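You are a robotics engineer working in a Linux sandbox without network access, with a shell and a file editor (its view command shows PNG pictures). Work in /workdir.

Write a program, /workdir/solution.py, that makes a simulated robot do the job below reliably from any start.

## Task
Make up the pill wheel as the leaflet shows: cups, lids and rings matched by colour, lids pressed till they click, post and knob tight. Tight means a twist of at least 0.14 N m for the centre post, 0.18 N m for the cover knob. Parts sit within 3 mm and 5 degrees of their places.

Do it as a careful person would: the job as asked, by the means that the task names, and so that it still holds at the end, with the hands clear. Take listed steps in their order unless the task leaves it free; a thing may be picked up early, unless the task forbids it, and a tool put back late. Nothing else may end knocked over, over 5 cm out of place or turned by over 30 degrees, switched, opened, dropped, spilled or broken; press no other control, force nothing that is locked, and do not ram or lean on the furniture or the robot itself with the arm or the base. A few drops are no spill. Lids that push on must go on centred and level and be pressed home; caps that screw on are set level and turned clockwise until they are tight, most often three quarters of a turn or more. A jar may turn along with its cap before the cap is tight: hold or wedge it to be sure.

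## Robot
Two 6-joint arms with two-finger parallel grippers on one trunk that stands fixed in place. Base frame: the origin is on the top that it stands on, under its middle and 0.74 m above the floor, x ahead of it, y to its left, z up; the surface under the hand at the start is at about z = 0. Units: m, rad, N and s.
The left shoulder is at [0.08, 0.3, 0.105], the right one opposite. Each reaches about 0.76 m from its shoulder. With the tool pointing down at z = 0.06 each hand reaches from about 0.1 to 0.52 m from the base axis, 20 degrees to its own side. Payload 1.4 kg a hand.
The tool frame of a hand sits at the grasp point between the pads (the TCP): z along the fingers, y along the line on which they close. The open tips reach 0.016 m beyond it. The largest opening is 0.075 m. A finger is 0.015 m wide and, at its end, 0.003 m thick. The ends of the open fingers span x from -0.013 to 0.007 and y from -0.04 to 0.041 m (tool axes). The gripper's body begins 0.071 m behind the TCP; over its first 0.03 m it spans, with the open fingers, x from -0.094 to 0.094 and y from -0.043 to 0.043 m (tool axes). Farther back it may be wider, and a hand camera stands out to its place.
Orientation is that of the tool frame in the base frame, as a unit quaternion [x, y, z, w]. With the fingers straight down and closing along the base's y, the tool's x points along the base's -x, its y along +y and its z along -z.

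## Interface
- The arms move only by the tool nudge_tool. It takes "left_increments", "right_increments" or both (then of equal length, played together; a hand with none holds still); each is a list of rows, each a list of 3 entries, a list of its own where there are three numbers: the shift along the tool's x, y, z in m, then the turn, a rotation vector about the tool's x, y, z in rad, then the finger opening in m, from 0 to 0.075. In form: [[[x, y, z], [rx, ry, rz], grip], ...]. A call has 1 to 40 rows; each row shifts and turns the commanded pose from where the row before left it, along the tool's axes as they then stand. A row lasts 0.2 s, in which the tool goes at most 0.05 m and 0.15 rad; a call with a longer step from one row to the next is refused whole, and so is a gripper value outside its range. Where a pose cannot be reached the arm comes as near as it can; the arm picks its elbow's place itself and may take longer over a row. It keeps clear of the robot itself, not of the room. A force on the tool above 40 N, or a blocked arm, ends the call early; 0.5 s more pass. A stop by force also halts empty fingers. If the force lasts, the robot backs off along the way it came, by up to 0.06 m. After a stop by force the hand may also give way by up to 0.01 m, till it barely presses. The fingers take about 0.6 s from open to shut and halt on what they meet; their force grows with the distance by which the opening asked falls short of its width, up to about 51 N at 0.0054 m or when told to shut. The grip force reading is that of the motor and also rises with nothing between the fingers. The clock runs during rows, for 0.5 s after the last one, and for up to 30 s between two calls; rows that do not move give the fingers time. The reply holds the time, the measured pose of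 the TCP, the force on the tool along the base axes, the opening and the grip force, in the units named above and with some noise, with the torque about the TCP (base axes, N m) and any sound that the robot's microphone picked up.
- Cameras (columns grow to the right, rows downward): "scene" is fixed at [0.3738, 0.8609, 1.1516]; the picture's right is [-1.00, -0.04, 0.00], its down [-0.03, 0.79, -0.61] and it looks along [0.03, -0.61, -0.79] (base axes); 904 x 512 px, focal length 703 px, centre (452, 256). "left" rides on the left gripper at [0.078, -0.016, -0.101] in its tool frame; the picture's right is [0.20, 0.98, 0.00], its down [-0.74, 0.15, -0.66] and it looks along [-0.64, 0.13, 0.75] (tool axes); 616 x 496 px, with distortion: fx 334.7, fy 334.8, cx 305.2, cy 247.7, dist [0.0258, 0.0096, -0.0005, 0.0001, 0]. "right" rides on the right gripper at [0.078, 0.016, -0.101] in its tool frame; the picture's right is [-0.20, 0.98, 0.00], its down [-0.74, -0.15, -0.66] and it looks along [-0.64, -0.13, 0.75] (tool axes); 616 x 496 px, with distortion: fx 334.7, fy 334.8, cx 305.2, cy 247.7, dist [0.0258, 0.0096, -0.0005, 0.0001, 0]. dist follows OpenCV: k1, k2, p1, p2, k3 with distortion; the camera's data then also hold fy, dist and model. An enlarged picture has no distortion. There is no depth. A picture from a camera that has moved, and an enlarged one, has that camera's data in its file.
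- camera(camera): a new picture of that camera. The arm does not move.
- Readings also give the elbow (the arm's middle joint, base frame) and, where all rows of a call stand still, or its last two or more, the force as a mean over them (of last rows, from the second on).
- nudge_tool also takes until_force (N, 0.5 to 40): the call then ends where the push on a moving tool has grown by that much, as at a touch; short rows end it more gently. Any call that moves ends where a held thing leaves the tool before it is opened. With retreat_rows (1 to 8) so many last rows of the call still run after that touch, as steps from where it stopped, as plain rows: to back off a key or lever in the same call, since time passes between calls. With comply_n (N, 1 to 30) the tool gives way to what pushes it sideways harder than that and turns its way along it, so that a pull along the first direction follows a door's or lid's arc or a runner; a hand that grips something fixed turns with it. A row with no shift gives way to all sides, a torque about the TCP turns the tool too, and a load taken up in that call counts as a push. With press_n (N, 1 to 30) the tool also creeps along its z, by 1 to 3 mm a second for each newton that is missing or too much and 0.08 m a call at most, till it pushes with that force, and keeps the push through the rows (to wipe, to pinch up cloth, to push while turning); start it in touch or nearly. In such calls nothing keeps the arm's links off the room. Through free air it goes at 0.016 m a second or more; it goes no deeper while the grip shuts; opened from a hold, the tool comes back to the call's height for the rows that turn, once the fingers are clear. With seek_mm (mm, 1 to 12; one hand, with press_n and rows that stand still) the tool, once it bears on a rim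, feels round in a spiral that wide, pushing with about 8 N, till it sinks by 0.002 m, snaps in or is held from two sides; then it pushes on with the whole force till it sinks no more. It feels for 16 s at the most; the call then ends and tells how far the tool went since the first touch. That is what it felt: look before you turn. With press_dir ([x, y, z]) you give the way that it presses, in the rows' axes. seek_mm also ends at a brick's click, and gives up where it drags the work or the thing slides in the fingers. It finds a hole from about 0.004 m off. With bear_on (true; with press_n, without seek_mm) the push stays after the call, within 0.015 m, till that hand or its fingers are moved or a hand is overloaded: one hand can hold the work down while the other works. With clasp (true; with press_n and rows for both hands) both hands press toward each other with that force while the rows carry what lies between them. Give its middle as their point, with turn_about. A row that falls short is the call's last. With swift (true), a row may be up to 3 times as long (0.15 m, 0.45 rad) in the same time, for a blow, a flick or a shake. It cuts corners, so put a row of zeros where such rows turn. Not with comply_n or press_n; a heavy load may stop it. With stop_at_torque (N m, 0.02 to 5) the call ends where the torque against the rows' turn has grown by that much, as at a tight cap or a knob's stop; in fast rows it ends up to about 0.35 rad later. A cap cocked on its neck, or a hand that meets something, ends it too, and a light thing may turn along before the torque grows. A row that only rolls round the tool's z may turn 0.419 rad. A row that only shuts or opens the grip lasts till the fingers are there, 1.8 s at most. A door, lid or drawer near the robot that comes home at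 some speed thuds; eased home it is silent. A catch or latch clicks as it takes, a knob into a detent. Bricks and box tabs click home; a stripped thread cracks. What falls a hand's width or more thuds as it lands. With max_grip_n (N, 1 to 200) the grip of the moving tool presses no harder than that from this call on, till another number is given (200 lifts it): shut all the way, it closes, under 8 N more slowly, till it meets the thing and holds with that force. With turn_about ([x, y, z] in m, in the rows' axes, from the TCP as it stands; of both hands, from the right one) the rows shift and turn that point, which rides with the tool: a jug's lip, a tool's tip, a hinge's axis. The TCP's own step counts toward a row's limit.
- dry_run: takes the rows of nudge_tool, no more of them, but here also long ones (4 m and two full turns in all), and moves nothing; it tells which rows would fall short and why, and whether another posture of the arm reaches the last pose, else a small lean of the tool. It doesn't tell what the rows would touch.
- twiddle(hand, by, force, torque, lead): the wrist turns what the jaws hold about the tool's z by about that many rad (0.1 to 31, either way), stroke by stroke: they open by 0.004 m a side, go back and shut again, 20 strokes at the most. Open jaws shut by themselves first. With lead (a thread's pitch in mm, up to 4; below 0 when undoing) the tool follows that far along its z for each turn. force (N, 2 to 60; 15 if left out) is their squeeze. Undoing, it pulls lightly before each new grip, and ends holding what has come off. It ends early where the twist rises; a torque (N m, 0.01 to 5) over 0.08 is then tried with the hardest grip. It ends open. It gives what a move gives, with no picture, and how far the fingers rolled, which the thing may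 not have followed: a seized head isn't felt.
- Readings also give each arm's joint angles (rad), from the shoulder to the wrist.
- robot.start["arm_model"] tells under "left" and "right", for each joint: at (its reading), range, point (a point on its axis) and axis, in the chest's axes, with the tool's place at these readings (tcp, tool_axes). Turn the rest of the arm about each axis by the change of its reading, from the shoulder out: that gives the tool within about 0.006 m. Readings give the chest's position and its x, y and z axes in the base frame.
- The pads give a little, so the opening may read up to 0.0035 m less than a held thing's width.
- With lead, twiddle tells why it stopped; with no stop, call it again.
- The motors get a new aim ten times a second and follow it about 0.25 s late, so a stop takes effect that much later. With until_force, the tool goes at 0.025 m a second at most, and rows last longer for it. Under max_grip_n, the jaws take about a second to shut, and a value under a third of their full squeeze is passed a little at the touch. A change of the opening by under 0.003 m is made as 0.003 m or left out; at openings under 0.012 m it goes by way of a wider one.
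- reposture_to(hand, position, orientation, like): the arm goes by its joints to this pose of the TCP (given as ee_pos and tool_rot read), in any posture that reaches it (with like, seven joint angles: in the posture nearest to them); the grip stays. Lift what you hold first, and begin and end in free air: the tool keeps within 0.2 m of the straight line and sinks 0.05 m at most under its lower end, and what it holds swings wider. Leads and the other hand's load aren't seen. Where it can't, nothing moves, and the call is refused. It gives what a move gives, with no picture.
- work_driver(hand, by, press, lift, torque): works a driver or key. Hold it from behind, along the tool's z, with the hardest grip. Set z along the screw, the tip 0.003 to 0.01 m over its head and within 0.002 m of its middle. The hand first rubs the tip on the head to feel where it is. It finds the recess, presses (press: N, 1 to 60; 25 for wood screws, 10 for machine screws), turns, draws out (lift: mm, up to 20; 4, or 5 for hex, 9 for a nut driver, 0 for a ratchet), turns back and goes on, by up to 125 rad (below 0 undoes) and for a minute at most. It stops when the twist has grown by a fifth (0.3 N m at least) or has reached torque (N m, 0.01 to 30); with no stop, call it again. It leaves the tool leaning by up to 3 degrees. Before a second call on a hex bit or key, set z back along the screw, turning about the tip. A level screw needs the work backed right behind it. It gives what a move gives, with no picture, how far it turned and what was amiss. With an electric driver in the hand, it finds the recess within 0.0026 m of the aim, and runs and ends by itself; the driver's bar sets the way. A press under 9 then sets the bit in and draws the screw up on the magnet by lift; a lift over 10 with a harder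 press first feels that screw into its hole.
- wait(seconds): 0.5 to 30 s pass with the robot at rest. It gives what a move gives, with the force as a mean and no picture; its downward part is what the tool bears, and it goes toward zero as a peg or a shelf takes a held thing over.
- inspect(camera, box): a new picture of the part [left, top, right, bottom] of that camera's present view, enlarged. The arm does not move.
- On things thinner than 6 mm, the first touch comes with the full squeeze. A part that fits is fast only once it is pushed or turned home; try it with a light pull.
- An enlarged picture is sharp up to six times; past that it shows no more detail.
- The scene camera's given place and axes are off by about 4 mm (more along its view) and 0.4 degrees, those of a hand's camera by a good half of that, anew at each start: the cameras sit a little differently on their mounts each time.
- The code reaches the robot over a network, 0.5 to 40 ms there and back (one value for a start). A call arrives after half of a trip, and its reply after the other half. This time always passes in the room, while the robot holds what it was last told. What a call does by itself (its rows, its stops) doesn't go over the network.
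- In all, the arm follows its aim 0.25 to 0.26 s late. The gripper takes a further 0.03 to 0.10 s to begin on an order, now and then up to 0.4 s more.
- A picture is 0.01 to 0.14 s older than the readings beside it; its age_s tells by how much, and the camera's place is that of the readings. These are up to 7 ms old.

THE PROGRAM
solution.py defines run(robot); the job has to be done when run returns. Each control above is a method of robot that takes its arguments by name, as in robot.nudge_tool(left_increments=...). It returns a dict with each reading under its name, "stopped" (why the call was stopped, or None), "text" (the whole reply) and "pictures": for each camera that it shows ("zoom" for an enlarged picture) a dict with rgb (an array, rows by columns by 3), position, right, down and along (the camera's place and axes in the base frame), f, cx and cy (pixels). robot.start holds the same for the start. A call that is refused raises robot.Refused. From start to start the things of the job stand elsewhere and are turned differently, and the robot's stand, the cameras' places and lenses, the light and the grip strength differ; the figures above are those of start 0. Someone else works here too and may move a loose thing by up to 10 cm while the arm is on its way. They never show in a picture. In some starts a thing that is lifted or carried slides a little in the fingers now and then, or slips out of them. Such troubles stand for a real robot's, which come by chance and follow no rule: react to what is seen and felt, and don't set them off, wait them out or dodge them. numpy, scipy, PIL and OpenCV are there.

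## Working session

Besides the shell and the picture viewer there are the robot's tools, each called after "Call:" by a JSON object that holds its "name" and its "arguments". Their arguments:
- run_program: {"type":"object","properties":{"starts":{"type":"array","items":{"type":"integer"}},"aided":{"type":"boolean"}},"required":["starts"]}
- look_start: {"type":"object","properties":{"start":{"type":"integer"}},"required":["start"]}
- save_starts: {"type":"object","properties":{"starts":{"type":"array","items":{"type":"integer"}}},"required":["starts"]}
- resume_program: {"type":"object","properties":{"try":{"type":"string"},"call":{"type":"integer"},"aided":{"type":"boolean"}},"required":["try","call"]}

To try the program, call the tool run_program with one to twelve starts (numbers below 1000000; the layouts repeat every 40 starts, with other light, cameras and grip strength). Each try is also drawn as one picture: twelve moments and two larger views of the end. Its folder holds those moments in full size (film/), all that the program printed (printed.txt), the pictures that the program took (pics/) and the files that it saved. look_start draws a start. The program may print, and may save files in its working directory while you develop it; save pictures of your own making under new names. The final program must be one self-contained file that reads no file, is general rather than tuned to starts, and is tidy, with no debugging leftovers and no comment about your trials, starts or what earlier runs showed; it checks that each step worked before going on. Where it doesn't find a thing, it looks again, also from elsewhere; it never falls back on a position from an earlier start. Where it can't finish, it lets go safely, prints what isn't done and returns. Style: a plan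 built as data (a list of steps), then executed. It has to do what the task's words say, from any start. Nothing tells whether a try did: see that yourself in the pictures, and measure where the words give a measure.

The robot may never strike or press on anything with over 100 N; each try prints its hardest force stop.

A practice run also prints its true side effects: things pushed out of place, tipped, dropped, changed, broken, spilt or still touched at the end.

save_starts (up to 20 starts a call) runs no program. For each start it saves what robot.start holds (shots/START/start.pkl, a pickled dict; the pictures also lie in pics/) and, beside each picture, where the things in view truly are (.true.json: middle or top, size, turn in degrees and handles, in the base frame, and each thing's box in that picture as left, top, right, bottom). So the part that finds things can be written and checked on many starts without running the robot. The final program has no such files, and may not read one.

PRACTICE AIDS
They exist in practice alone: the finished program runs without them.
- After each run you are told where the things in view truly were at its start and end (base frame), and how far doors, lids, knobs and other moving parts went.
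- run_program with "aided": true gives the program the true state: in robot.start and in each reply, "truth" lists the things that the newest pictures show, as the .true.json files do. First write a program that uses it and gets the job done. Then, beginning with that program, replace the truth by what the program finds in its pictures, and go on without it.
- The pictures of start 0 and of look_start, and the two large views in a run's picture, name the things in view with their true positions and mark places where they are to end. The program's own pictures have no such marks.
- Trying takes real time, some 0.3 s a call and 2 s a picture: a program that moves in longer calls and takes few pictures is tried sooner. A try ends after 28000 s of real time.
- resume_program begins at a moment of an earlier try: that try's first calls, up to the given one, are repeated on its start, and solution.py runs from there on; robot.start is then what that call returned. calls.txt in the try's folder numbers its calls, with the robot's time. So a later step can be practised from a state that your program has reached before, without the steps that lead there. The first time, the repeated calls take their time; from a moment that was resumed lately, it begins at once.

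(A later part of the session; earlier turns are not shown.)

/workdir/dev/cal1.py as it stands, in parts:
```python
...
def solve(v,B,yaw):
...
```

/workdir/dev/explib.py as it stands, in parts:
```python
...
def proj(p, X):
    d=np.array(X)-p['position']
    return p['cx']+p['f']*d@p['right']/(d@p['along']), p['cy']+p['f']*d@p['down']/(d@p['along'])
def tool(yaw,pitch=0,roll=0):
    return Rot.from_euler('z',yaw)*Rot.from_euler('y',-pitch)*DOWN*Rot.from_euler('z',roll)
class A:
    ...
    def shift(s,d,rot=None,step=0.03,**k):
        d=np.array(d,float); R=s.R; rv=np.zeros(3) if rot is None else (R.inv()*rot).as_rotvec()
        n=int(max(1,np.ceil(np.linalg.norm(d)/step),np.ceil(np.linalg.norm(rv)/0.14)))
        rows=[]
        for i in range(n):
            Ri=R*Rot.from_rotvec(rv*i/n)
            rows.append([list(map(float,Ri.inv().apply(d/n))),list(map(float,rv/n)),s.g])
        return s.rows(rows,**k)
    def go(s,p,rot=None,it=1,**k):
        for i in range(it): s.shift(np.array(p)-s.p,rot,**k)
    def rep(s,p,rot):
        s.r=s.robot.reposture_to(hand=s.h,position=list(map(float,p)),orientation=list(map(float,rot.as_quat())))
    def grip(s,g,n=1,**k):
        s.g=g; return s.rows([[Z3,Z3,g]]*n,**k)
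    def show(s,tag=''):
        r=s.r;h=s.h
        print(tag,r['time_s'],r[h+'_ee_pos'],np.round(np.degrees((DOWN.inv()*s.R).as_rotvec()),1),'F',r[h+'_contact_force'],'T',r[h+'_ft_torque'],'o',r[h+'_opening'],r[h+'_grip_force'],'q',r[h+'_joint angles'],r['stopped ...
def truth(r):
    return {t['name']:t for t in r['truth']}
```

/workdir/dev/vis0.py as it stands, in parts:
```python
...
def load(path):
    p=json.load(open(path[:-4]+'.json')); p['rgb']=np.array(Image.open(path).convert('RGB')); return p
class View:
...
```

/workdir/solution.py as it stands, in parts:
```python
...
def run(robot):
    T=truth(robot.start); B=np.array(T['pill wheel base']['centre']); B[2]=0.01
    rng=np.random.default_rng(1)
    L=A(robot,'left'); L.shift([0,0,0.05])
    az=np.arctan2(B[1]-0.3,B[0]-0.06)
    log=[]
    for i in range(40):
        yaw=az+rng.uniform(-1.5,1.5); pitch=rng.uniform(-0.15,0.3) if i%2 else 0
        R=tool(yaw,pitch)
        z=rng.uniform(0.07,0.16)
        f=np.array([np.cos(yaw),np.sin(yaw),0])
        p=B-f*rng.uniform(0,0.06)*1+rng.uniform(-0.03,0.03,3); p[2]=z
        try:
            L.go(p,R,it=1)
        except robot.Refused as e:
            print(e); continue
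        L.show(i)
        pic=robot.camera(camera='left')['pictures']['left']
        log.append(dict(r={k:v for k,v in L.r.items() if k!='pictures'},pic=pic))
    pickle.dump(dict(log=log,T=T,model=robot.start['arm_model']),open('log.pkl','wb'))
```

```bash
cd /workdir; cat > dev/kin0.py <<'E'
import numpy as np
from scipy.spatial.transform import Rotation as Rot
from scipy.optimize import least_squares
J=[0,1,3,4,5,6]
class Kin:
    def __init__(s,m,chest=(0,0,0.105)):
        s.at=np.array(m['at'])[J]; s.pt=np.array(m['point'])[J]+chest; s.ax=np.array(m['axis'])[J]; s.ax/=np.linalg.norm(s.ax,axis=1,keepdims=True)
        s.rng=np.array(m['range'])[J]; s.tcp=np.array(m['tcp'])+chest; s.R0=Rot.from_matrix(np.array(m['tool_axes']).T).as_matrix()
    def fk(s,q,full=False):
        R=np.eye(3); t=np.zeros(3); A=[];P=[]
        Rs=Rot.from_rotvec(s.ax*(q-s.at)[:,None]).as_matrix()
        for i in range(6):
            A.append(R@s.ax[i]); P.append(R@s.pt[i]+t)
            t=t+R@(s.pt[i]-Rs[i]@s.pt[i]); R=R@Rs[i]
        if full: return R@s.R0,R@s.tcp+t,np.array(A),np.array(P)
        return R@s.R0,R@s.tcp+t
    def ik(s,Rt,pt,q,n=30):
        q=np.array(q,float)
        for i in range(n):
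            R,p,A,P=s.fk(q,True)
            e=np.r_[pt-p,0.2*Rot.from_matrix(Rt@R.T).as_rotvec()]
            if np.abs(e).max()<1e-6: break
            Jm=np.vstack([np.cross(A,p-P).T,0.2*A.T])
            dq=Jm.T@np.linalg.solve(Jm@Jm.T+1e-5*np.eye(6),e)
            q=np.clip(q+dq/max(1,np.abs(dq).max()/0.4),s.rng[:,0],s.rng[:,1])
        return q,np.linalg.norm(e)
E
cat > dev/cal2.py <<'E'
import sys; sys.path.insert(0,'dev')
from kin0 import *
import pickle
np.set_printoptions(precision=2,suppress=True,linewidth=160)
for s in [16,5,45]:
    d=pickle.load(open(f'dev/cal_{s}.pkl','rb')); K=Kin(d['model']['left']); O=[o for o in d['out'] if o['n']>250]
    # nominal mount
    Rm=[];pm=[];dq=[]
    for o in O:
        Rt=Rot.from_quat(o['r']['left_tool_rot']); Rm.append(Rt.inv()*Rot.from_matrix(o['Rn'])); pm.append(Rt.inv().apply(o['pn']-o['r']['left_ee_pos']))
    Rm=Rot.concatenate(Rm).mean().as_matrix(); print('mount',np.mean(pm,0).round(4).tolist(),np.std(pm,0)*1000,Rm.T.round(4).tolist()); pm=np.mean(pm,0)
    for o in O:
        Rt=o['Rn']@Rm.T; pt=o['pn']-Rt@pm; q0=np.array(o['r']['left_joint angles'])[J]; o['q'],e=K.ik(Rt,pt,q0); dq.append(o['q']-q0)
    print('ik - read q (deg) mean',np.degrees(np.mean(dq,0)),'sd',np.degrees(np.std(dq,0)))
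    for mode in (0,1):
      def f(x,raw=False):
        res=[]
        for o in O:
            R,p,A,P=K.fk(o['q'],True)
            q=o['q']+x[:6]
            if mode:
                hand=p-R@np.array([0.04,0,0.12]); tq=np.cross(hand-P,[0,0,-1]); tq=(tq*A).sum(1); q=q+x[15:21]*tq
            R,p=K.fk(q)
            Rc=R@Rot.from_rotvec(x[6:9]).as_matrix()@Rm; pc=p+R@(pm+x[9:12])
            # error measured at the TCP
            tcp_true=o['p']+o['R']@Rm.T@(-pm); tcp_mod=pc+Rc@Rm.T@(-pm)
            res.append(np.r_[(tcp_true+x[12:15]-tcp_mod)*1000,np.degrees(Rot.from_matrix(o['R']@Rc.T).as_rotvec())])
        res=np.array(res)
        if raw: return res
        return np.r_[(res/[.5,.5,.5,.2,.2,.2]).ravel(),x[:6]/0.05,x[6:9]/0.005,x[9:12]/0.002,x[12:15]/0.0005,x[15:]/0.1]
      x=least_squares(f,np.zeros(21),loss='soft_l1').x
      print(s,len(O),'dq',np.degrees(x[:6]),'mrot',np.degrees(x[6:9]),'mpos',x[9:12]*1000,'B',x[12:15]*1000,'flex',x[15:],'\n   rms',f(x,True).std(0))
E
python3 dev/cal2.py
```

```text
mount [0.0788, -0.0158, -0.1008] [0.2  0.17 0.2 ] [[0.2034, 0.9791, 0.001], [-0.7382, 0.154, -0.6567], [-0.6432, 0.1328, 0.7541]]
ik - read q (deg) mean [-0.01 -0.01  0.01 -0.01 -0.04 -0.01] sd [0.04 0.04 0.04 0.04 0.04 0.04]
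16 39 dq [-0.01  0.48 -0.47  3.92  0.16  0.89] mrot [-0.02 -0.15 -0.07] mpos [1.84 1.46 2.9 ] B [-13.8    0.61   3.56] flex [0. 0. 0. 0. 0. 0.] 
   rms [0.74 0.97 0.55 0.19 0.43 0.21]
16 39 dq [-0.03  2.13 -0.68  4.34  0.15  0.87] mrot [-0.03 -0.11 -0.07] mpos [2.06 1.41 8.39] B [-11.93   0.41   0.08] flex [ 0.   -0.09 -0.05  0.35  0.22  0.  ] 
   rms [0.62 1.09 0.54 0.16 0.29 0.21]
mount [0.0789, -0.0158, -0.1008] [0.14 0.15 0.19] [[0.2039, 0.979, 0.0001], [-0.7384, 0.1538, -0.6566], [-0.6428, 0.1338, 0.7543]]
ik - read q (deg) mean [-0.01  0.01 -0.02  0.03 -0.03 -0.01] sd [0.04 0.04 0.06 0.04 0.04 0.06]
5 38 dq [-0.47  0.11 -0.14  0.11 -0.73  2.2 ] mrot [ 0.12 -0.13 -0.06] mpos [2.88 0.68 1.95] B [1.71 0.01 0.57] flex [0. 0. 0. 0. 0. 0.] 
   rms [0.53 0.79 0.51 0.22 0.24 0.15]
5 38 dq [-0.42 -0.72  0.46  0.69 -0.72  2.25] mrot [ 0.13 -0.09 -0.06] mpos [2.9  0.69 5.58] B [0.35 0.19 0.05] flex [ 0.    0.03 -0.06  0.29  0.2  -0.  ] 
   rms [0.42 0.79 0.42 0.19 0.2  0.15]
mount [0.0789, -0.0157, -0.1009] [0.19 0.18 0.18] [[0.2029, 0.9792, -0.0004], [-0.7393, 0.1529, -0.6558], [-0.6421, 0.1333, 0.7549]]
ik - read q (deg) mean [ 0.01  0.02 -0.03  0.05  0.    0.  ] sd [0.05 0.05 0.06 0.05 0.06 0.04]
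45 40 dq [-0.5  -0.07  0.11 -0.07 -0.85  2.35] mrot [-0.19 -0.08  0.03] mpos [ 1.18 -1.69 -0.1 ] B [ 1.02 -0.06  0.53] flex [0. 0. 0. 0. 0. 0.] 
   rms [0.62 0.79 0.52 0.22 0.21 0.17]
45 40 dq [-0.49 -0.8   0.63  0.45 -0.84  2.36] mrot [-0.18 -0.05  0.03] mpos [ 1.17 -1.69  3.06] B [0.16 0.13 0.1 ] flex [-0.    0.03 -0.06  0.3   0.15  0.  ] 
   rms [0.47 0.77 0.42 0.19 0.18 0.16]
```

```bash
cd /workdir; cat > dev/e2.py <<'E'
def run(robot):
    T=truth(robot.start); sc=robot.start['pictures']['scene']
    L=A(robot,'left'); L.shift([0,0,0.08]); log=[]
    P=np.array([0.45,0.09,0.30]); C=P-0.1*sc['right']
    d=C-sc['position']; d/=np.linalg.norm(d); z=sc['right']-d*(d@sc['right']); z/=np.linalg.norm(z)
    for name,x in (('side',np.cross(d,z)),('front',d)):
        if x[2]>0: x=-x
        R=Rot.from_matrix(np.array([x,np.cross(z,x),z]).T)
        L.rep(P,R); L.go(P,R,it=2)
        for g in (0.075,0.035):
            L.grip(g,4)
            for cen,w in ((C-0.03*z,110),(P-0.03*z,45)):
                u,v=proj(sc,cen)
                log.append((name,g,{k:v for k,v in L.r.items() if k!='pictures'},robot.inspect(camera='scene',box=[u-w*1.3,v-w*.73,u+w*1.3,v+w*.73])['pictures']['zoom']))
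    pickle.dump(log,open('hand.pkl','wb'))
    L.grip(0.075); L.rep([0.3,0.3,0.15],tool(0))
    log=[]
    for n,X in (('blue pill cup',None),('clear cover',None),('centre post',[0.442,0.159,0.013]),('cover knob',[0.478,0.085,0.009]),('yellow cup lid',None),('pill wheel base',None)):
        X=np.array(X if X is not None else T[n]['centre']); az=np.arctan2(X[1]-0.3,X[0]-0.06); f=np.array([np.cos(az),np.sin(az),0])
        for k,(back,h,pit) in enumerate(((0.02,0.05,0),(0.07,0.045,0.5))):
            if n=='clear cover': back+=0.06; h+=0.03
            L.go(X-back*f+[0,0,h+0.03],tool(az,pit)); L.go(X-back*f+[0,0,h],tool(az,pit))
            p=robot.camera(camera='left')['pictures']['left']; u,v=proj(p,X); w=100 if n!='clear cover' else 170
            z=robot.inspect(camera='left',box=[max(0,u-w),max(0,v-w*.8),u+w,v+w*.8])['pictures']['zoom']
            log.append((n,{k:v for k,v in L.r.items() if k!='pictures'},p,z))
        L.shift([0,0,0.06])
    pickle.dump(log,open('parts.pkl','wb'))
E
cat dev/explib.py dev/e2.py > solution.py
```

```text
(no output)
```

Call:
{"name": "run_program", "arguments": {"starts": [16], "aided": true}}

```text
start 16: the program ran to its end; ended at 50 s after 75 calls; force stops 0; side effects: none; picture: runs/006_start16/film.png
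truly, at the start (base frame, m): pill wheel base middle [0.302, 0.26, 0.013], turned -89.0 degrees; red pill cup middle [0.223, 0.398, 0.014], turned -94.0 degrees; orange pill cup middle [0.163, 0.493, 0.014], turned -148.0 degrees; yellow pill cup middle [0.377, 0.57, 0.014], turned 132.0 degrees; green pill cup middle [0.208, 0.666, 0.014], turned -156.0 degrees; blue pill cup middle [0.366, 0.42, 0.014], turned 4.0 degrees; purple pill cup middle [0.307, 0.416, 0.014], turned 26.0 degrees; pink pill cup middle [0.309, 0.481, 0.014], turned -123.0 degrees; clear cover middle [0.542, 0.507, 0.029], turned -173.0 degrees; red cup lid middle [0.199, 0.07, 0.006], turned 100.0 degrees; orange cup lid middle [0.472, -0.048, 0.006], turned -32.0 degrees; yellow cup lid middle [0.254, 0.115, 0.006], turned 1.0 degrees; green cup lid middle [0.386, -0.007, 0.006], turned 14.0 degrees; blue cup lid middle [0.302, -0.188, 0.006], turned 177.0 degrees; purple cup lid middle [0.266, 0.005, 0.006], turned 113.0 degrees; pink cup lid middle [0.391, 0.08, 0.006], turned 53.0 degrees
truly, at the end (base frame, m): pill wheel base middle [0.302, 0.26, 0.013], turned -89.0 degrees; red pill cup middle [0.223, 0.398, 0.014], turned -94.0 degrees; orange pill cup middle [0.163, 0.493, 0.014], turned -148.0 degrees; green pill cup middle [0.208, 0.666, 0.014], turned -156.0 degrees; blue pill cup middle [0.366, 0.42, 0.014], turned 4.0 degrees; purple pill cup middle [0.307, 0.416, 0.014], turned 26.0 degrees; pink pill cup middle [0.309, 0.481, 0.014], turned -123.0 degrees; clear cover middle [0.542, 0.507, 0.029], turned -173.0 degrees; red cup lid middle [0.199, 0.07, 0.006], turned 100.0 degrees; orange cup lid middle [0.472, -0.048, 0.006], turned -32.0 degrees; yellow cup lid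 middle [0.254, 0.115, 0.006], turned 1.0 degrees; green cup lid middle [0.386, -0.007, 0.006], turned 14.0 degrees; blue cup lid middle [0.302, -0.188, 0.006], turned 177.0 degrees; purple cup lid middle [0.266, 0.005, 0.006], turned 113.0 degrees; pink cup lid middle [0.391, 0.08, 0.006], turned 53.0 degrees; centre post middle [0.442, 0.159, 0.013], turned 82.0 degrees
```

```bash
cd /workdir; cat > dev/hand1.py <<'E'
import sys; sys.path.insert(0,'dev')
from vis0 import *
log=pickle.load(open('runs/006_start16/hand.pkl','rb'))
W=Image.new('RGB',(904*2,512*3))
sel=[0,1,4,5,6,7]
for i,k in enumerate(sel):
    name,g,r,p=log[k]; v=View(p); im=np.clip(255*(v.rgb/255.)**0.7,0,255).astype(np.uint8).copy()
    R=Rot.from_quat(r['left_tool_rot']); P=np.array(r['left_ee_pos'])
    ax=0 if name=='side' else 1; st=0.05 if k%2==0 else 0.01
    for a in np.arange(-0.15,0.151,st):
        e=np.zeros((2,3)); e[:,ax]=a; e[:,2]=[-0.3,0.05]; u=v.proj(P+R.apply(e)).round().astype(int); cv2.line(im,tuple(u[0]),tuple(u[1]),(255,0,0) if abs(a)<1e-6 else (0,160,255),1)
    for b in np.arange(-0.3,0.051,st):
        e=np.zeros((2,3)); e[:,2]=b; e[:,ax]=[-0.15,0.15]; u=v.proj(P+R.apply(e)).round().astype(int); cv2.line(im,tuple(u[0]),tuple(u[1]),(255,0,0) if abs(b)<1e-6 else (0,160,255),1)
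    W.paste(Image.fromarray(im),((i%2)*904,(i//2)*512))
W.save('view/a.png')
log=pickle.load(open('runs/006_start16/parts.pkl','rb'))
W=Image.new('RGB',(480*4,387*3))
for i,l in enumerate(log): W.paste(Image.fromarray(l[3]['rgb']).resize((480,387),Image.LANCZOS),((i%4)*480,(i//4)*387)); print(l[0],l[3]['rgb'].shape,l[3]['f'],l[3].keys()) if i==0 else 0
W.save('view/b.png')
E
python3 dev/hand1.py
```

```text
blue pill cup (500, 616, 3) 1033.6 dict_keys(['position', 'right', 'down', 'along', 'f', 'cx', 'cy', 'age_s', 'rgb'])
```

View /workdir/view/a.png

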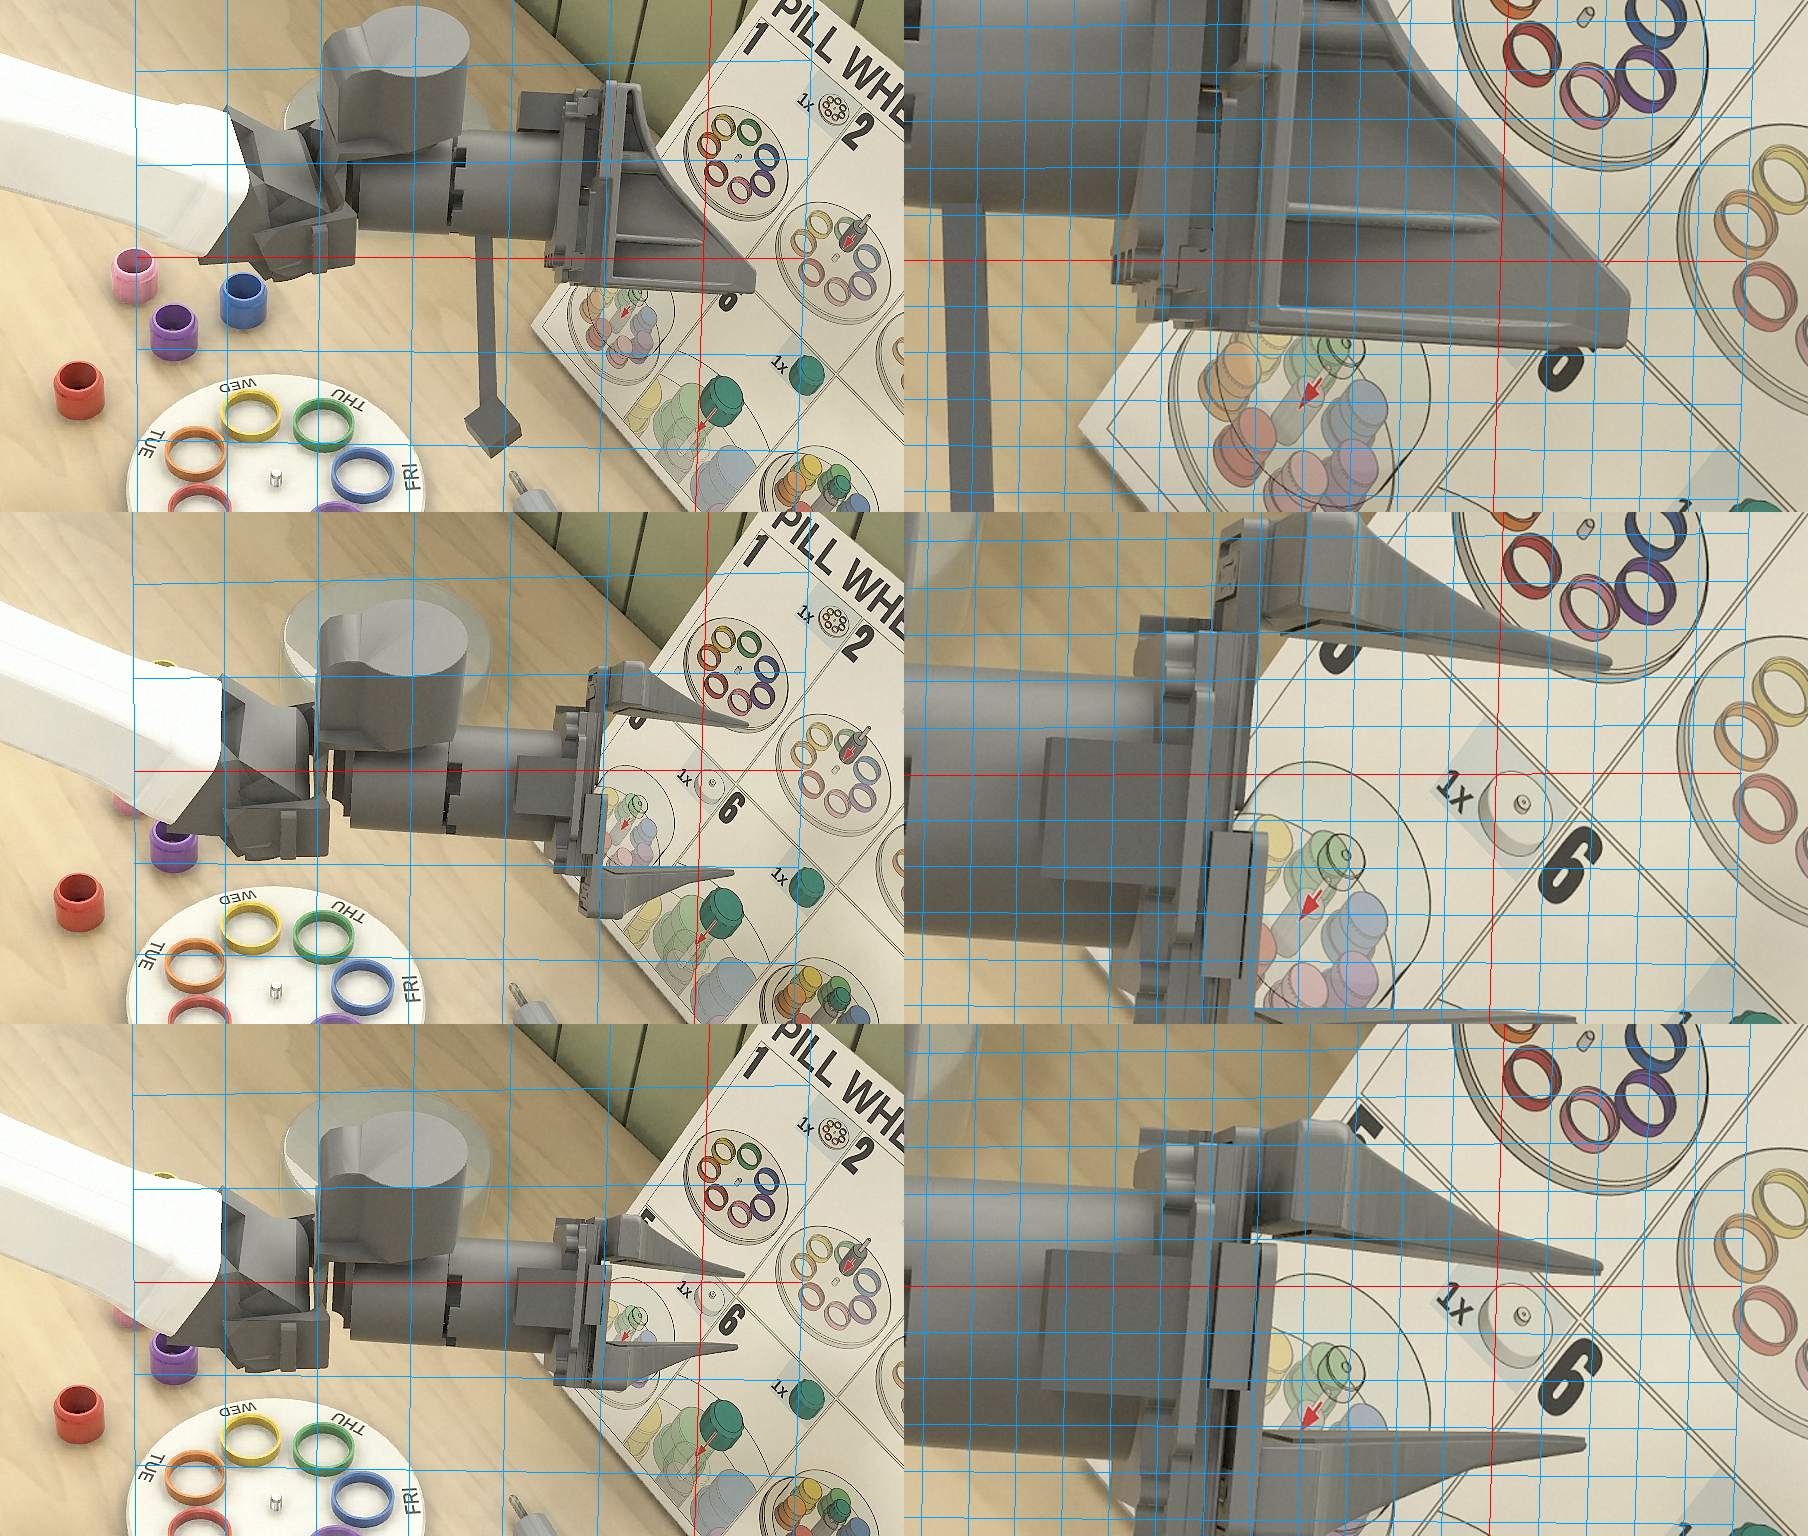

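View /workdir/view/b.png

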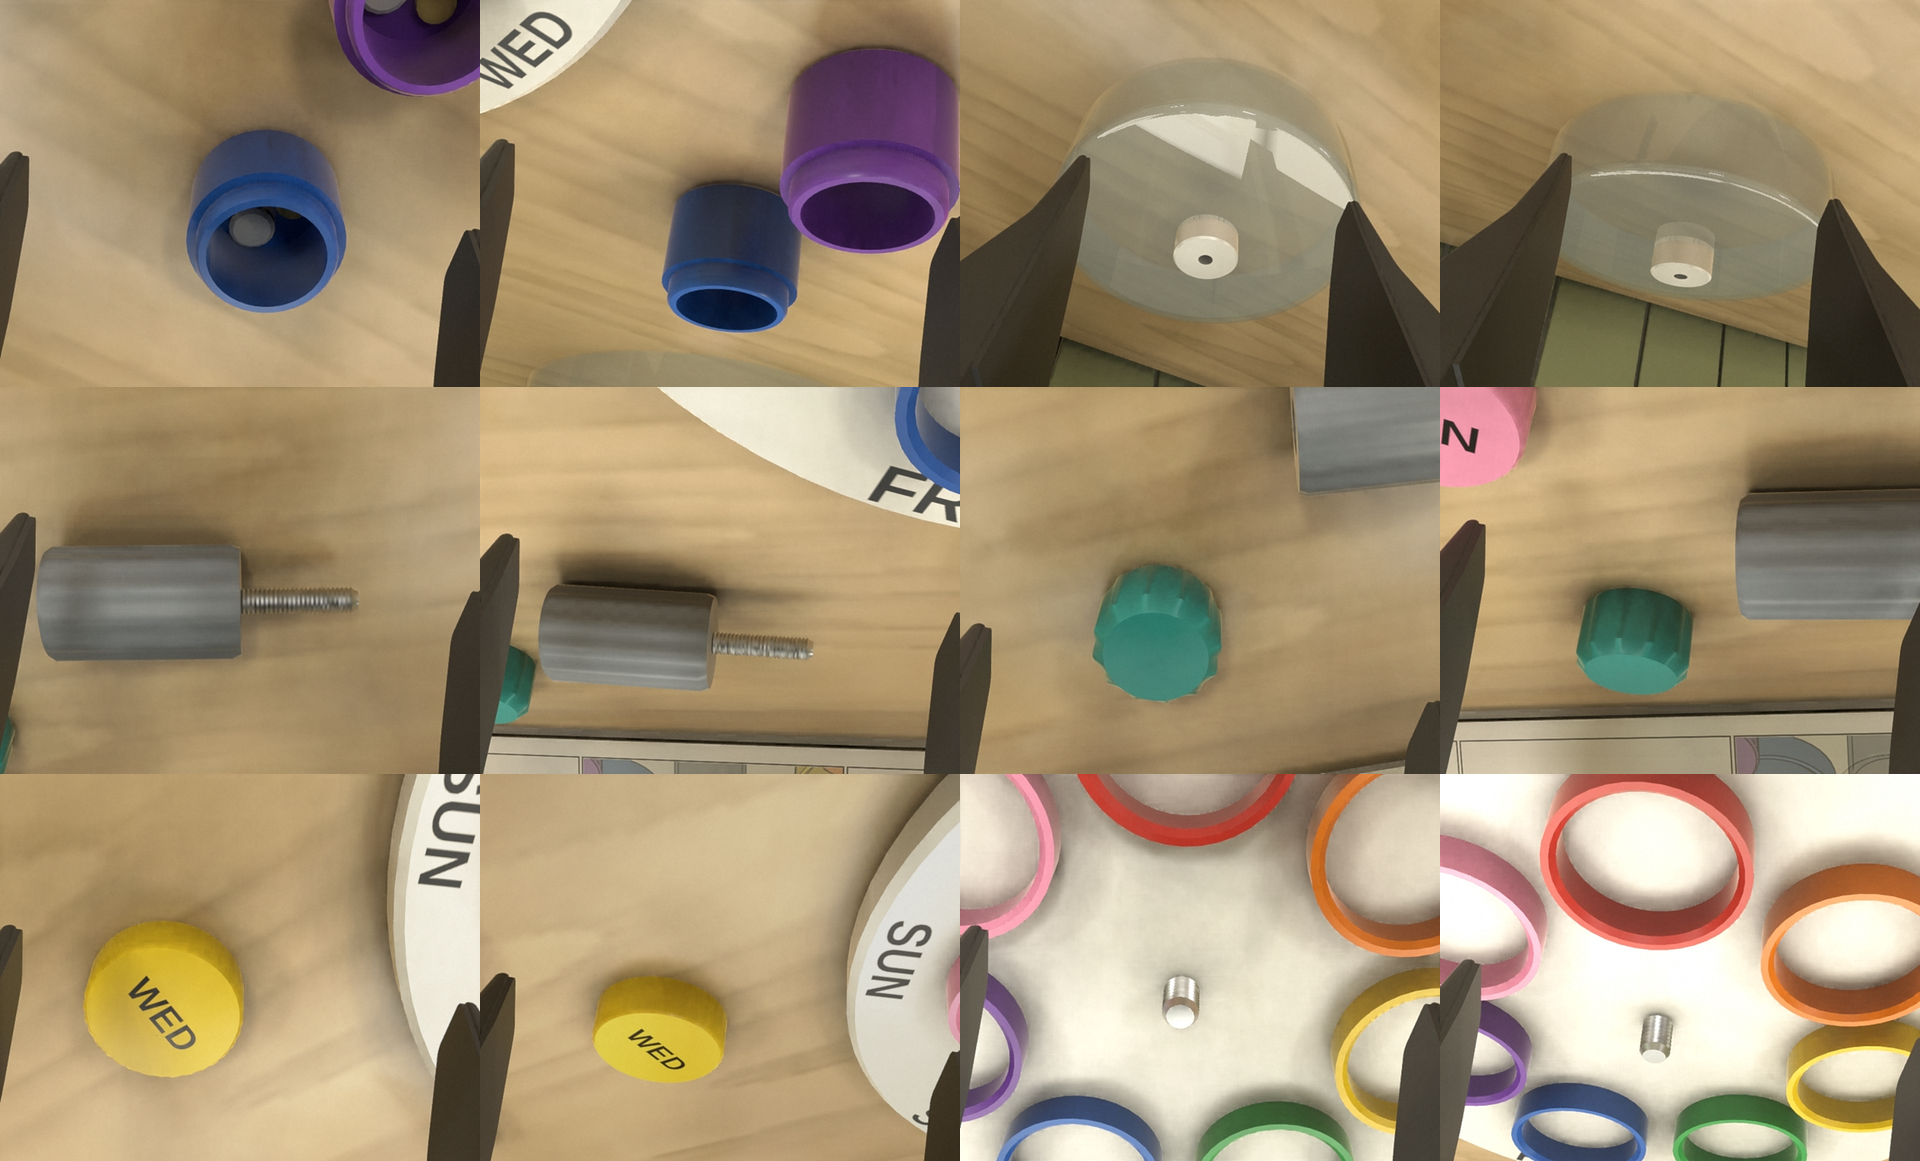

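```bash
cd /workdir; mkdir -p src; cat > src/a_head.py <<'E'
"""Makes up the pill wheel: post, cups, lids, cover and knob, in the leaflet's order.

The left hand assembles with its fingers upright. Things beyond that reach are
first fetched to a free spot, by the right hand or by the leaning left hand.
Every grasp and every fit is lined up and checked with the hand's own camera.
"""
import itertools
from dataclasses import dataclass

import cv2
import numpy as np
from scipy.optimize import least_squares
from scipy.spatial import ConvexHull
from scipy.spatial.transform import Rotation

# The kit. Outlines are solids of revolution: (radius, height) of each rim, in metres.
COLOURS = ("red", "orange", "yellow", "green", "blue", "purple", "pink")  # clockwise
DECK = 0.012
RING_CIRCLE = 0.058
DISC = ((0.1, 0.0), (0.1, 0.0105), (0.0985, DECK))
RING = ((0.021, DECK), (0.021, DECK + 0.009))
SHAPES = {
    "cup": ((0.0175, 0.0), (0.0175, 0.022), (0.0155, 0.028)),
    "lid": ((0.018, 0.0), (0.018, 0.011)),
    "knob": ((0.0145, 0.0), (0.0145, 0.016), (0.012, 0.018)),
    "post": ((0.013, 0.0), (0.013, 0.043)),
    "cover": ((0.015, 0.042), (0.015, 0.057)),
}
HUES = {  # first hue, last hue, least and greatest saturation
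    "red": (-6, 16, 0.52, 1.0), "orange": (16, 34, 0.62, 1.0), "yellow": (37, 62, 0.6, 1.0),
    "green": (85, 148, 0.25, 1.0), "teal": (150, 192, 0.25, 1.0), "blue": (198, 245, 0.25, 1.0),
    "purple": (250, 308, 0.22, 1.0), "pink": (312, 370, 0.13, 0.56),
}

UP = np.array([0.0, 0.0, 1.0])
FINGERS_DOWN = np.diag([-1.0, 1.0, -1.0])


class Trouble(Exception):
    """A step did not come out as it should."""


def turn(vector):
    return cv2.Rodrigues(np.asarray(vector, float))[0]


def turn_vector(matrix):
    return Rotation.from_matrix(matrix).as_rotvec()


def heading(angle):
    return np.array([np.cos(angle), np.sin(angle), 0.0])


def bearing(vector):
    return np.arctan2(vector[1], vector[0])


def wrap(angle):
    return (angle + np.pi) % (2 * np.pi) - np.pi


def span(a, b):
    """Distance between two places, seen from above."""
    return float(np.hypot(a[0] - b[0], a[1] - b[1]))


@dataclass
class Pose:
    R: np.ndarray
    p: np.ndarray

    def __matmul__(self, other):
        if isinstance(other, Pose):
            return Pose(self.R @ other.R, self.R @ other.p + self.p)
        return np.asarray(other, float) @ self.R.T + self.p

    def inverse(self):
        return Pose(self.R.T, -self.R.T @ self.p)

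    def shifted(self, by):
        return Pose(self.R, self.p + by)

    @property
    def tilt(self):
        return float(np.arccos(np.clip(self.R[2, 2], -1, 1)))


def standing(place, yaw=0.0):
    return Pose(turn(UP * yaw), np.array(place, float))


def facing(yaw, pitch=0.0):
    """Tool axes with a level closing line, the fingers leaning toward yaw by pitch."""
    return turn(UP * yaw) @ turn([0, -pitch, 0]) @ FINGERS_DOWN


def ring_place(colour):
    return RING_CIRCLE * heading(-2 * np.pi * COLOURS.index(colour) / len(COLOURS))


E
cat > src/b_view.py <<'E'
# ---------------------------------------------------------------- pictures

class View:
    """A picture without distortion, and the pose of the camera that took it."""

    def __init__(self, picture):
        self.focal = np.array([picture["f"], picture.get("fy", picture["f"])], float)
        self.centre = np.array([picture["cx"], picture["cy"]], float)
        self.K = np.array([[self.focal[0], 0, self.centre[0]], [0, self.focal[1], self.centre[1]], [0, 0, 1]])
        rgb = np.ascontiguousarray(picture["rgb"])
        if "dist" in picture:
            rgb = cv2.undistort(rgb, self.K, np.array(picture["dist"], float))
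        axes = np.array([picture["right"], picture["down"], picture["along"]], float).T
        self.pose = Pose(Rotation.from_matrix(axes).as_matrix(), np.array(picture["position"], float))
        self.rgb = rgb.astype(np.float32) / 255
        self.light = self.rgb ** 2.2
        smooth = cv2.GaussianBlur(self.rgb, (0, 0), 0.8)
        self.hue, self.sat, self.val = cv2.split(cv2.cvtColor(smooth, cv2.COLOR_RGB2HSV))
        wood = (self.hue > 26) & (self.hue < 47) & (self.sat > 0.24) & (self.sat < 0.6) & (self.val > 0.35)
        self.wood_val = float(np.percentile(self.val[wood], 60)) if wood.sum() > 200 else 0.7
        self.wood_sat = float(np.median(self.sat[wood])) if wood.sum() > 200 else 0.38
        self.masks = {"wood": wood.astype(np.float32)}

    def project(self, points):
        local = (np.asarray(points, float) - self.pose.p) @ self.pose.R
        return local[..., :2] / np.maximum(local[..., 2:], 1e-3) * self.focal + self.centre

    def cast(self, pixels, height):
        """Where the rays through these pixels meet a level plane."""
        flat = (np.asarray(pixels, float) - self.centre) / self.focal
        rays = np.concatenate([flat, np.ones_like(flat[..., :1])], -1) @ self.pose.R.T
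        return self.pose.p + rays * (height - self.pose.p[2]) / np.minimum(rays[..., 2:], -1e-3)

    def scale(self, point):
        """Pixels to a metre at that point."""
        return self.focal[0] / max((point - self.pose.p) @ self.pose.R[:, 2], 1e-3)

    def mask(self, paint):
        """How well each pixel agrees with a paint, from 0 to 1."""
        if paint not in self.masks:
            value = self.val / self.wood_val
            if paint in HUES:
                first, last, least, most = HUES[paint]
                found = ((self.hue - first) % 360 < last - first) & (self.sat > least) & (self.sat <= most) & (value > 0.14)
            elif paint == "grey":
                found = np.clip((0.85 - self.sat / self.wood_sat) / 0.3, 0, 1) * (value > 0.3) * (value < 1.0)
            elif paint == "white":
                found = np.clip((0.9 - self.sat / self.wood_sat) / 0.3, 0, 1) * np.clip((value - 0.8) / 0.2, 0, 1)
            else:
                found = (value < 0.48) & (self.sat < 0.4)
            self.masks[paint] = found.astype(np.float32)
        return self.masks[paint]


def sample(image, pixels):
    grid = np.asarray(pixels, np.float32)
    rows = grid.reshape(-1, grid.shape[-2], 2)
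    return cv2.remap(image, rows, None, cv2.INTER_LINEAR).reshape(grid.shape[:-1] + image.shape[2:])


def rims(shape, place=(0.0, 0.0, 0.0), count=60):
    angles = np.linspace(0, 2 * np.pi, count, endpoint=False)
    circle = np.stack([np.cos(angles), np.sin(angles), 0 * angles], 1)
    return np.concatenate([circle * radius + UP * height for radius, height in shape]) + place


def silhouette(view, pose, points):
    pixels = view.project(pose @ points).astype(np.float32)
    order = cv2.convexHull(pixels, returnPoints=False)[:, 0]
    return points[order], pixels[order]


def outline(view, pose, points, count=64):
    """Evenly spaced points on a convex solid's outline, their pixels and outward normals."""
    corners, pixels = silhouette(view, pose, points)
    sides = np.roll(pixels, -1, 0) - pixels
    lengths = np.linalg.norm(sides, axis=1) + 1e-9
    ends = np.cumsum(lengths)
    along = (np.arange(count) + 0.5) * ends[-1] / count
    side = np.searchsorted(ends, along)
    part = (1 - (ends[side] - along) / lengths[side])[:, None]
    spots = corners[side] * (1 - part) + np.roll(corners, -1, 0)[side] * part
    seen = view.project(pose @ spots)
    normals = sides[side][:, ::-1] * [1, -1] / lengths[side][:, None]
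    normals *= np.sign(((seen - pixels.mean(0)) * normals).sum(1))[:, None]
    return spots, seen, normals


def edge_offsets(view, paint, pixels, normals, reach):
    """How far along each normal the paint ends; nan where it doesn't, or where a finger hides it."""
    steps = np.arange(-reach - 5, reach + 5.1, 0.5)
    line = pixels[:, None] + normals[:, None] * steps[:, None]
    total = np.cumsum(sample(view.mask(paint), line), 1)
    fall = (2 * total[:, 7:-7] - total[:, :-14] - total[:, 14:]) / 7
    near = 1 - 0.4 * (steps[7:-7] / (reach + 2)) ** 2
    best = np.argmax(fall * near, 1)
    rough = steps[7:-7][best] + 0.25
    change = np.square(np.diff(sample(view.light, line), axis=1)).sum(2) + 1e-12
    middles = steps[:-1] + 0.25
    for width in (2.0, 1.5):
        weight = change * np.exp(-0.5 * ((middles - rough[:, None]) / width) ** 2)
        rough = (weight * middles).sum(1) / weight.sum(1)
    beyond = pixels + normals * (rough[:, None] + 4)
    size = np.array(view.val.shape[::-1])
    good = ((beyond > 6) & (beyond < size - 6)).all(1) & (fall[np.arange(len(best)), best] > 0.35)
    return np.where(good & (sample(view.mask("dark"), beyond) < 0.5), rough, np.nan)


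def fit(view, solids, guess, slack, sway, hidden_by=()):
    """Pulls the outlines of painted solids onto the picture's edges.

    slack (m) and sway (rad) say how far off the guess may be; hidden_by lists pixel
    polygons where no edge is to be taken. Returns the pose and the share of the
    outline that lies on an edge.
    """
    middle = np.mean([points.mean(0) for _, points in solids], 0)
    pose, share = guess, 0.0
    widest = max(3.0, min(40.0, np.max(slack) * view.scale(guess @ middle)))
    looseness = np.concatenate([np.broadcast_to(slack, 3), np.broadcast_to(sway, 3)])
    for reach in (widest, 0.6 * widest + 1, 0.25 * widest + 2, 3.0, 2.5):
        shapes = [(paint, silhouette(view, pose, points)[1]) for paint, points in solids]
        found, count = [], 0
        for index, (paint, points) in enumerate(solids):
            spots, pixels, normals = outline(view, pose, points)
            covers = [s for i, (p, s) in enumerate(shapes) if p == paint and i != index] + list(hidden_by)
            free = np.array([all(cv2.pointPolygonTest(c, tuple(map(float, u)), True) < -3 for c in covers) for u in pixels])
            offsets = edge_offsets(view, paint, pixels, normals, reach)
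            good = free & np.isfinite(offsets)
            count += free.sum()
            found.append((spots[good], (pixels + normals * offsets[:, None])[good], normals[good]))
        spots, edges, normals = (np.concatenate(column) for column in zip(*found))
        if len(spots) < 12:
            return guess, 0.0
        for _ in range(4):
            world, pivot = pose @ spots, pose @ middle
            miss = ((view.project(world) - edges) * normals).sum(1)
            pull = np.stack([((view.project(world + 1e-5 * axis) - edges) * normals).sum(1) - miss for axis in np.eye(3)], 1) / 1e-5
            slopes = np.hstack([pull, np.cross(world - pivot, pull)])
            weights = 1 / (1 + (miss / (0.3 * reach)) ** 2) / max(4.0, 0.1 * reach ** 2)
            moved = np.concatenate([pivot - guess @ middle, turn_vector(pose.R @ guess.R.T)])
            normal = slopes.T @ (slopes * weights[:, None]) + np.diag(looseness ** -2.0)
            step = -np.linalg.solve(normal, slopes.T @ (weights * miss) + moved * looseness ** -2.0)
            R = turn(step[3:]) @ pose.R
            pose = Pose(R, pivot + step[:3] - R @ middle)
        share = float(np.sum(np.abs(miss) < 1.0 + 0.00025 * view.scale(pivot))) / max(count, 1)
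    return pose, share


E
cat > dev/t_fit.py <<'E'
exec(open('src/a_head.py').read()+open('src/b_view.py').read())
import pickle,sys
from PIL import Image
np.set_printoptions(precision=2,suppress=True,linewidth=160)
def draw(view,solids,pose,col=(0,0,0),im=None):
    im=(view.rgb*255).astype(np.uint8).copy() if im is None else im
    for _,pts in solids:
        for u in outline(view,pose,pts)[1]: cv2.circle(im,tuple(np.round(u*16).astype(int)),16,col,-1,cv2.LINE_AA,4)
    return im
E
cat > dev/t1.py <<'E'
exec(open('dev/t_fit.py').read())
log=pickle.load(open('runs/006_start16/parts.pkl','rb'))
TR={'blue pill cup':('cup','blue',[0.366,0.42,0]),'clear cover':('cover','white',[0.542,0.507,0]),'centre post':('post','grey',[0.442,0.159,0]),'cover knob':('knob','teal',[0.478,0.085,0]),'yellow cup lid':('lid','yellow',[0.254,0.115,0]),'pill wheel base':('wheel','',[0.302,0.26,0])}
W=Image.new('RGB',(616*3,500*4))
for i,(n,r,p,z) in enumerate(log):
    kind,paint,X=TR[n]; out=[]
    for pic in (p,z):
        v=View(pic); tcp=np.array(r['left_ee_pos']); az=bearing(tcp-[0.06,0.3,0])
        E=turn(UP*az)@turn(np.radians([0.3,3.7+(1.0 if i%2 else 0),0.9]))@turn(-UP*az)
        v.pose=Pose(E@v.pose.R,tcp+E@(v.pose.p-tcp)+[-0.002,0.002,-0.004])
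        g=standing(X)
        solids=[(paint,rims(SHAPES[kind]))] if kind!='wheel' else [(c,rims(RING,ring_place(c))) for c in COLOURS]
        if kind=='wheel': g=standing(X,np.radians(-179))
        if kind=='post':
            ax=-heading(np.radians(82-90)+np.pi/2)
            g=Pose(turn(np.cross(UP,ax)*np.pi/2),np.array(X)+UP*0.013-ax*0.034) 
            if (v.project(g@[0,0,0.06])-v.project(g.p))[0]<0: ax=-ax; g=Pose(turn(np.cross(UP,ax)*np.pi/2),np.array(X)+UP*0.013-ax*0.034) 
        f,sh=fit(v,solids,g,0.012,[0.01,0.01,0.1] if kind in('post','wheel') else 0.01)
        out.append('%s %.2f'%((f.p-g.p)*1000,sh))
    print(n,*out)
    W.paste(Image.fromarray(draw(v,solids,f)),((i%3)*616,(i//3)*500))
W.save('view/a.png')
E
python3 dev/t1.py
```

```text
blue pill cup [  0.52  12.19 -10.53] 0.84 [-0.04 11.91 -8.58] 0.56
blue pill cup [ 2.2  12.13  3.66] 0.89 [ 4.01 12.91  3.11] 0.59
clear cover [-17.21   2.9   16.53] 0.95 [-18.78   2.02  18.01] 0.94
clear cover [-8.39  9.75  8.01] 0.39 [-25.99  -0.54  15.39] 0.80
centre post [-0.06 -6.26 -5.58] 0.81 [ 0.39 -6.17 -6.31] 0.91
centre post [ 5.76 -8.13  2.72] 0.58 [ 11.22 -11.19  -0.16] 0.56
cover knob [ 6.22 -9.57 -4.07] 0.84 [ 12.92 -12.67 -13.41] 0.48
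cover knob [-1.7  -6.98  6.94] 0.58 [  7.13 -10.63   2.98] 0.36
yellow cup lid [-5.84  4.67 -5.06] 0.11 [0. 0. 0.] 0.00
yellow cup lid [ -4.66 -12.15   5.72] 0.84 [ -3.48 -12.65   5.42] 0.97
pill wheel base [-0.3  -1.02 -1.9 ] 0.69 [-0.77 -0.77 -1.03] 0.28
pill wheel base [-0.   -0.52  5.54] 0.74 [-0.48 -0.37  6.17] 0.41
```

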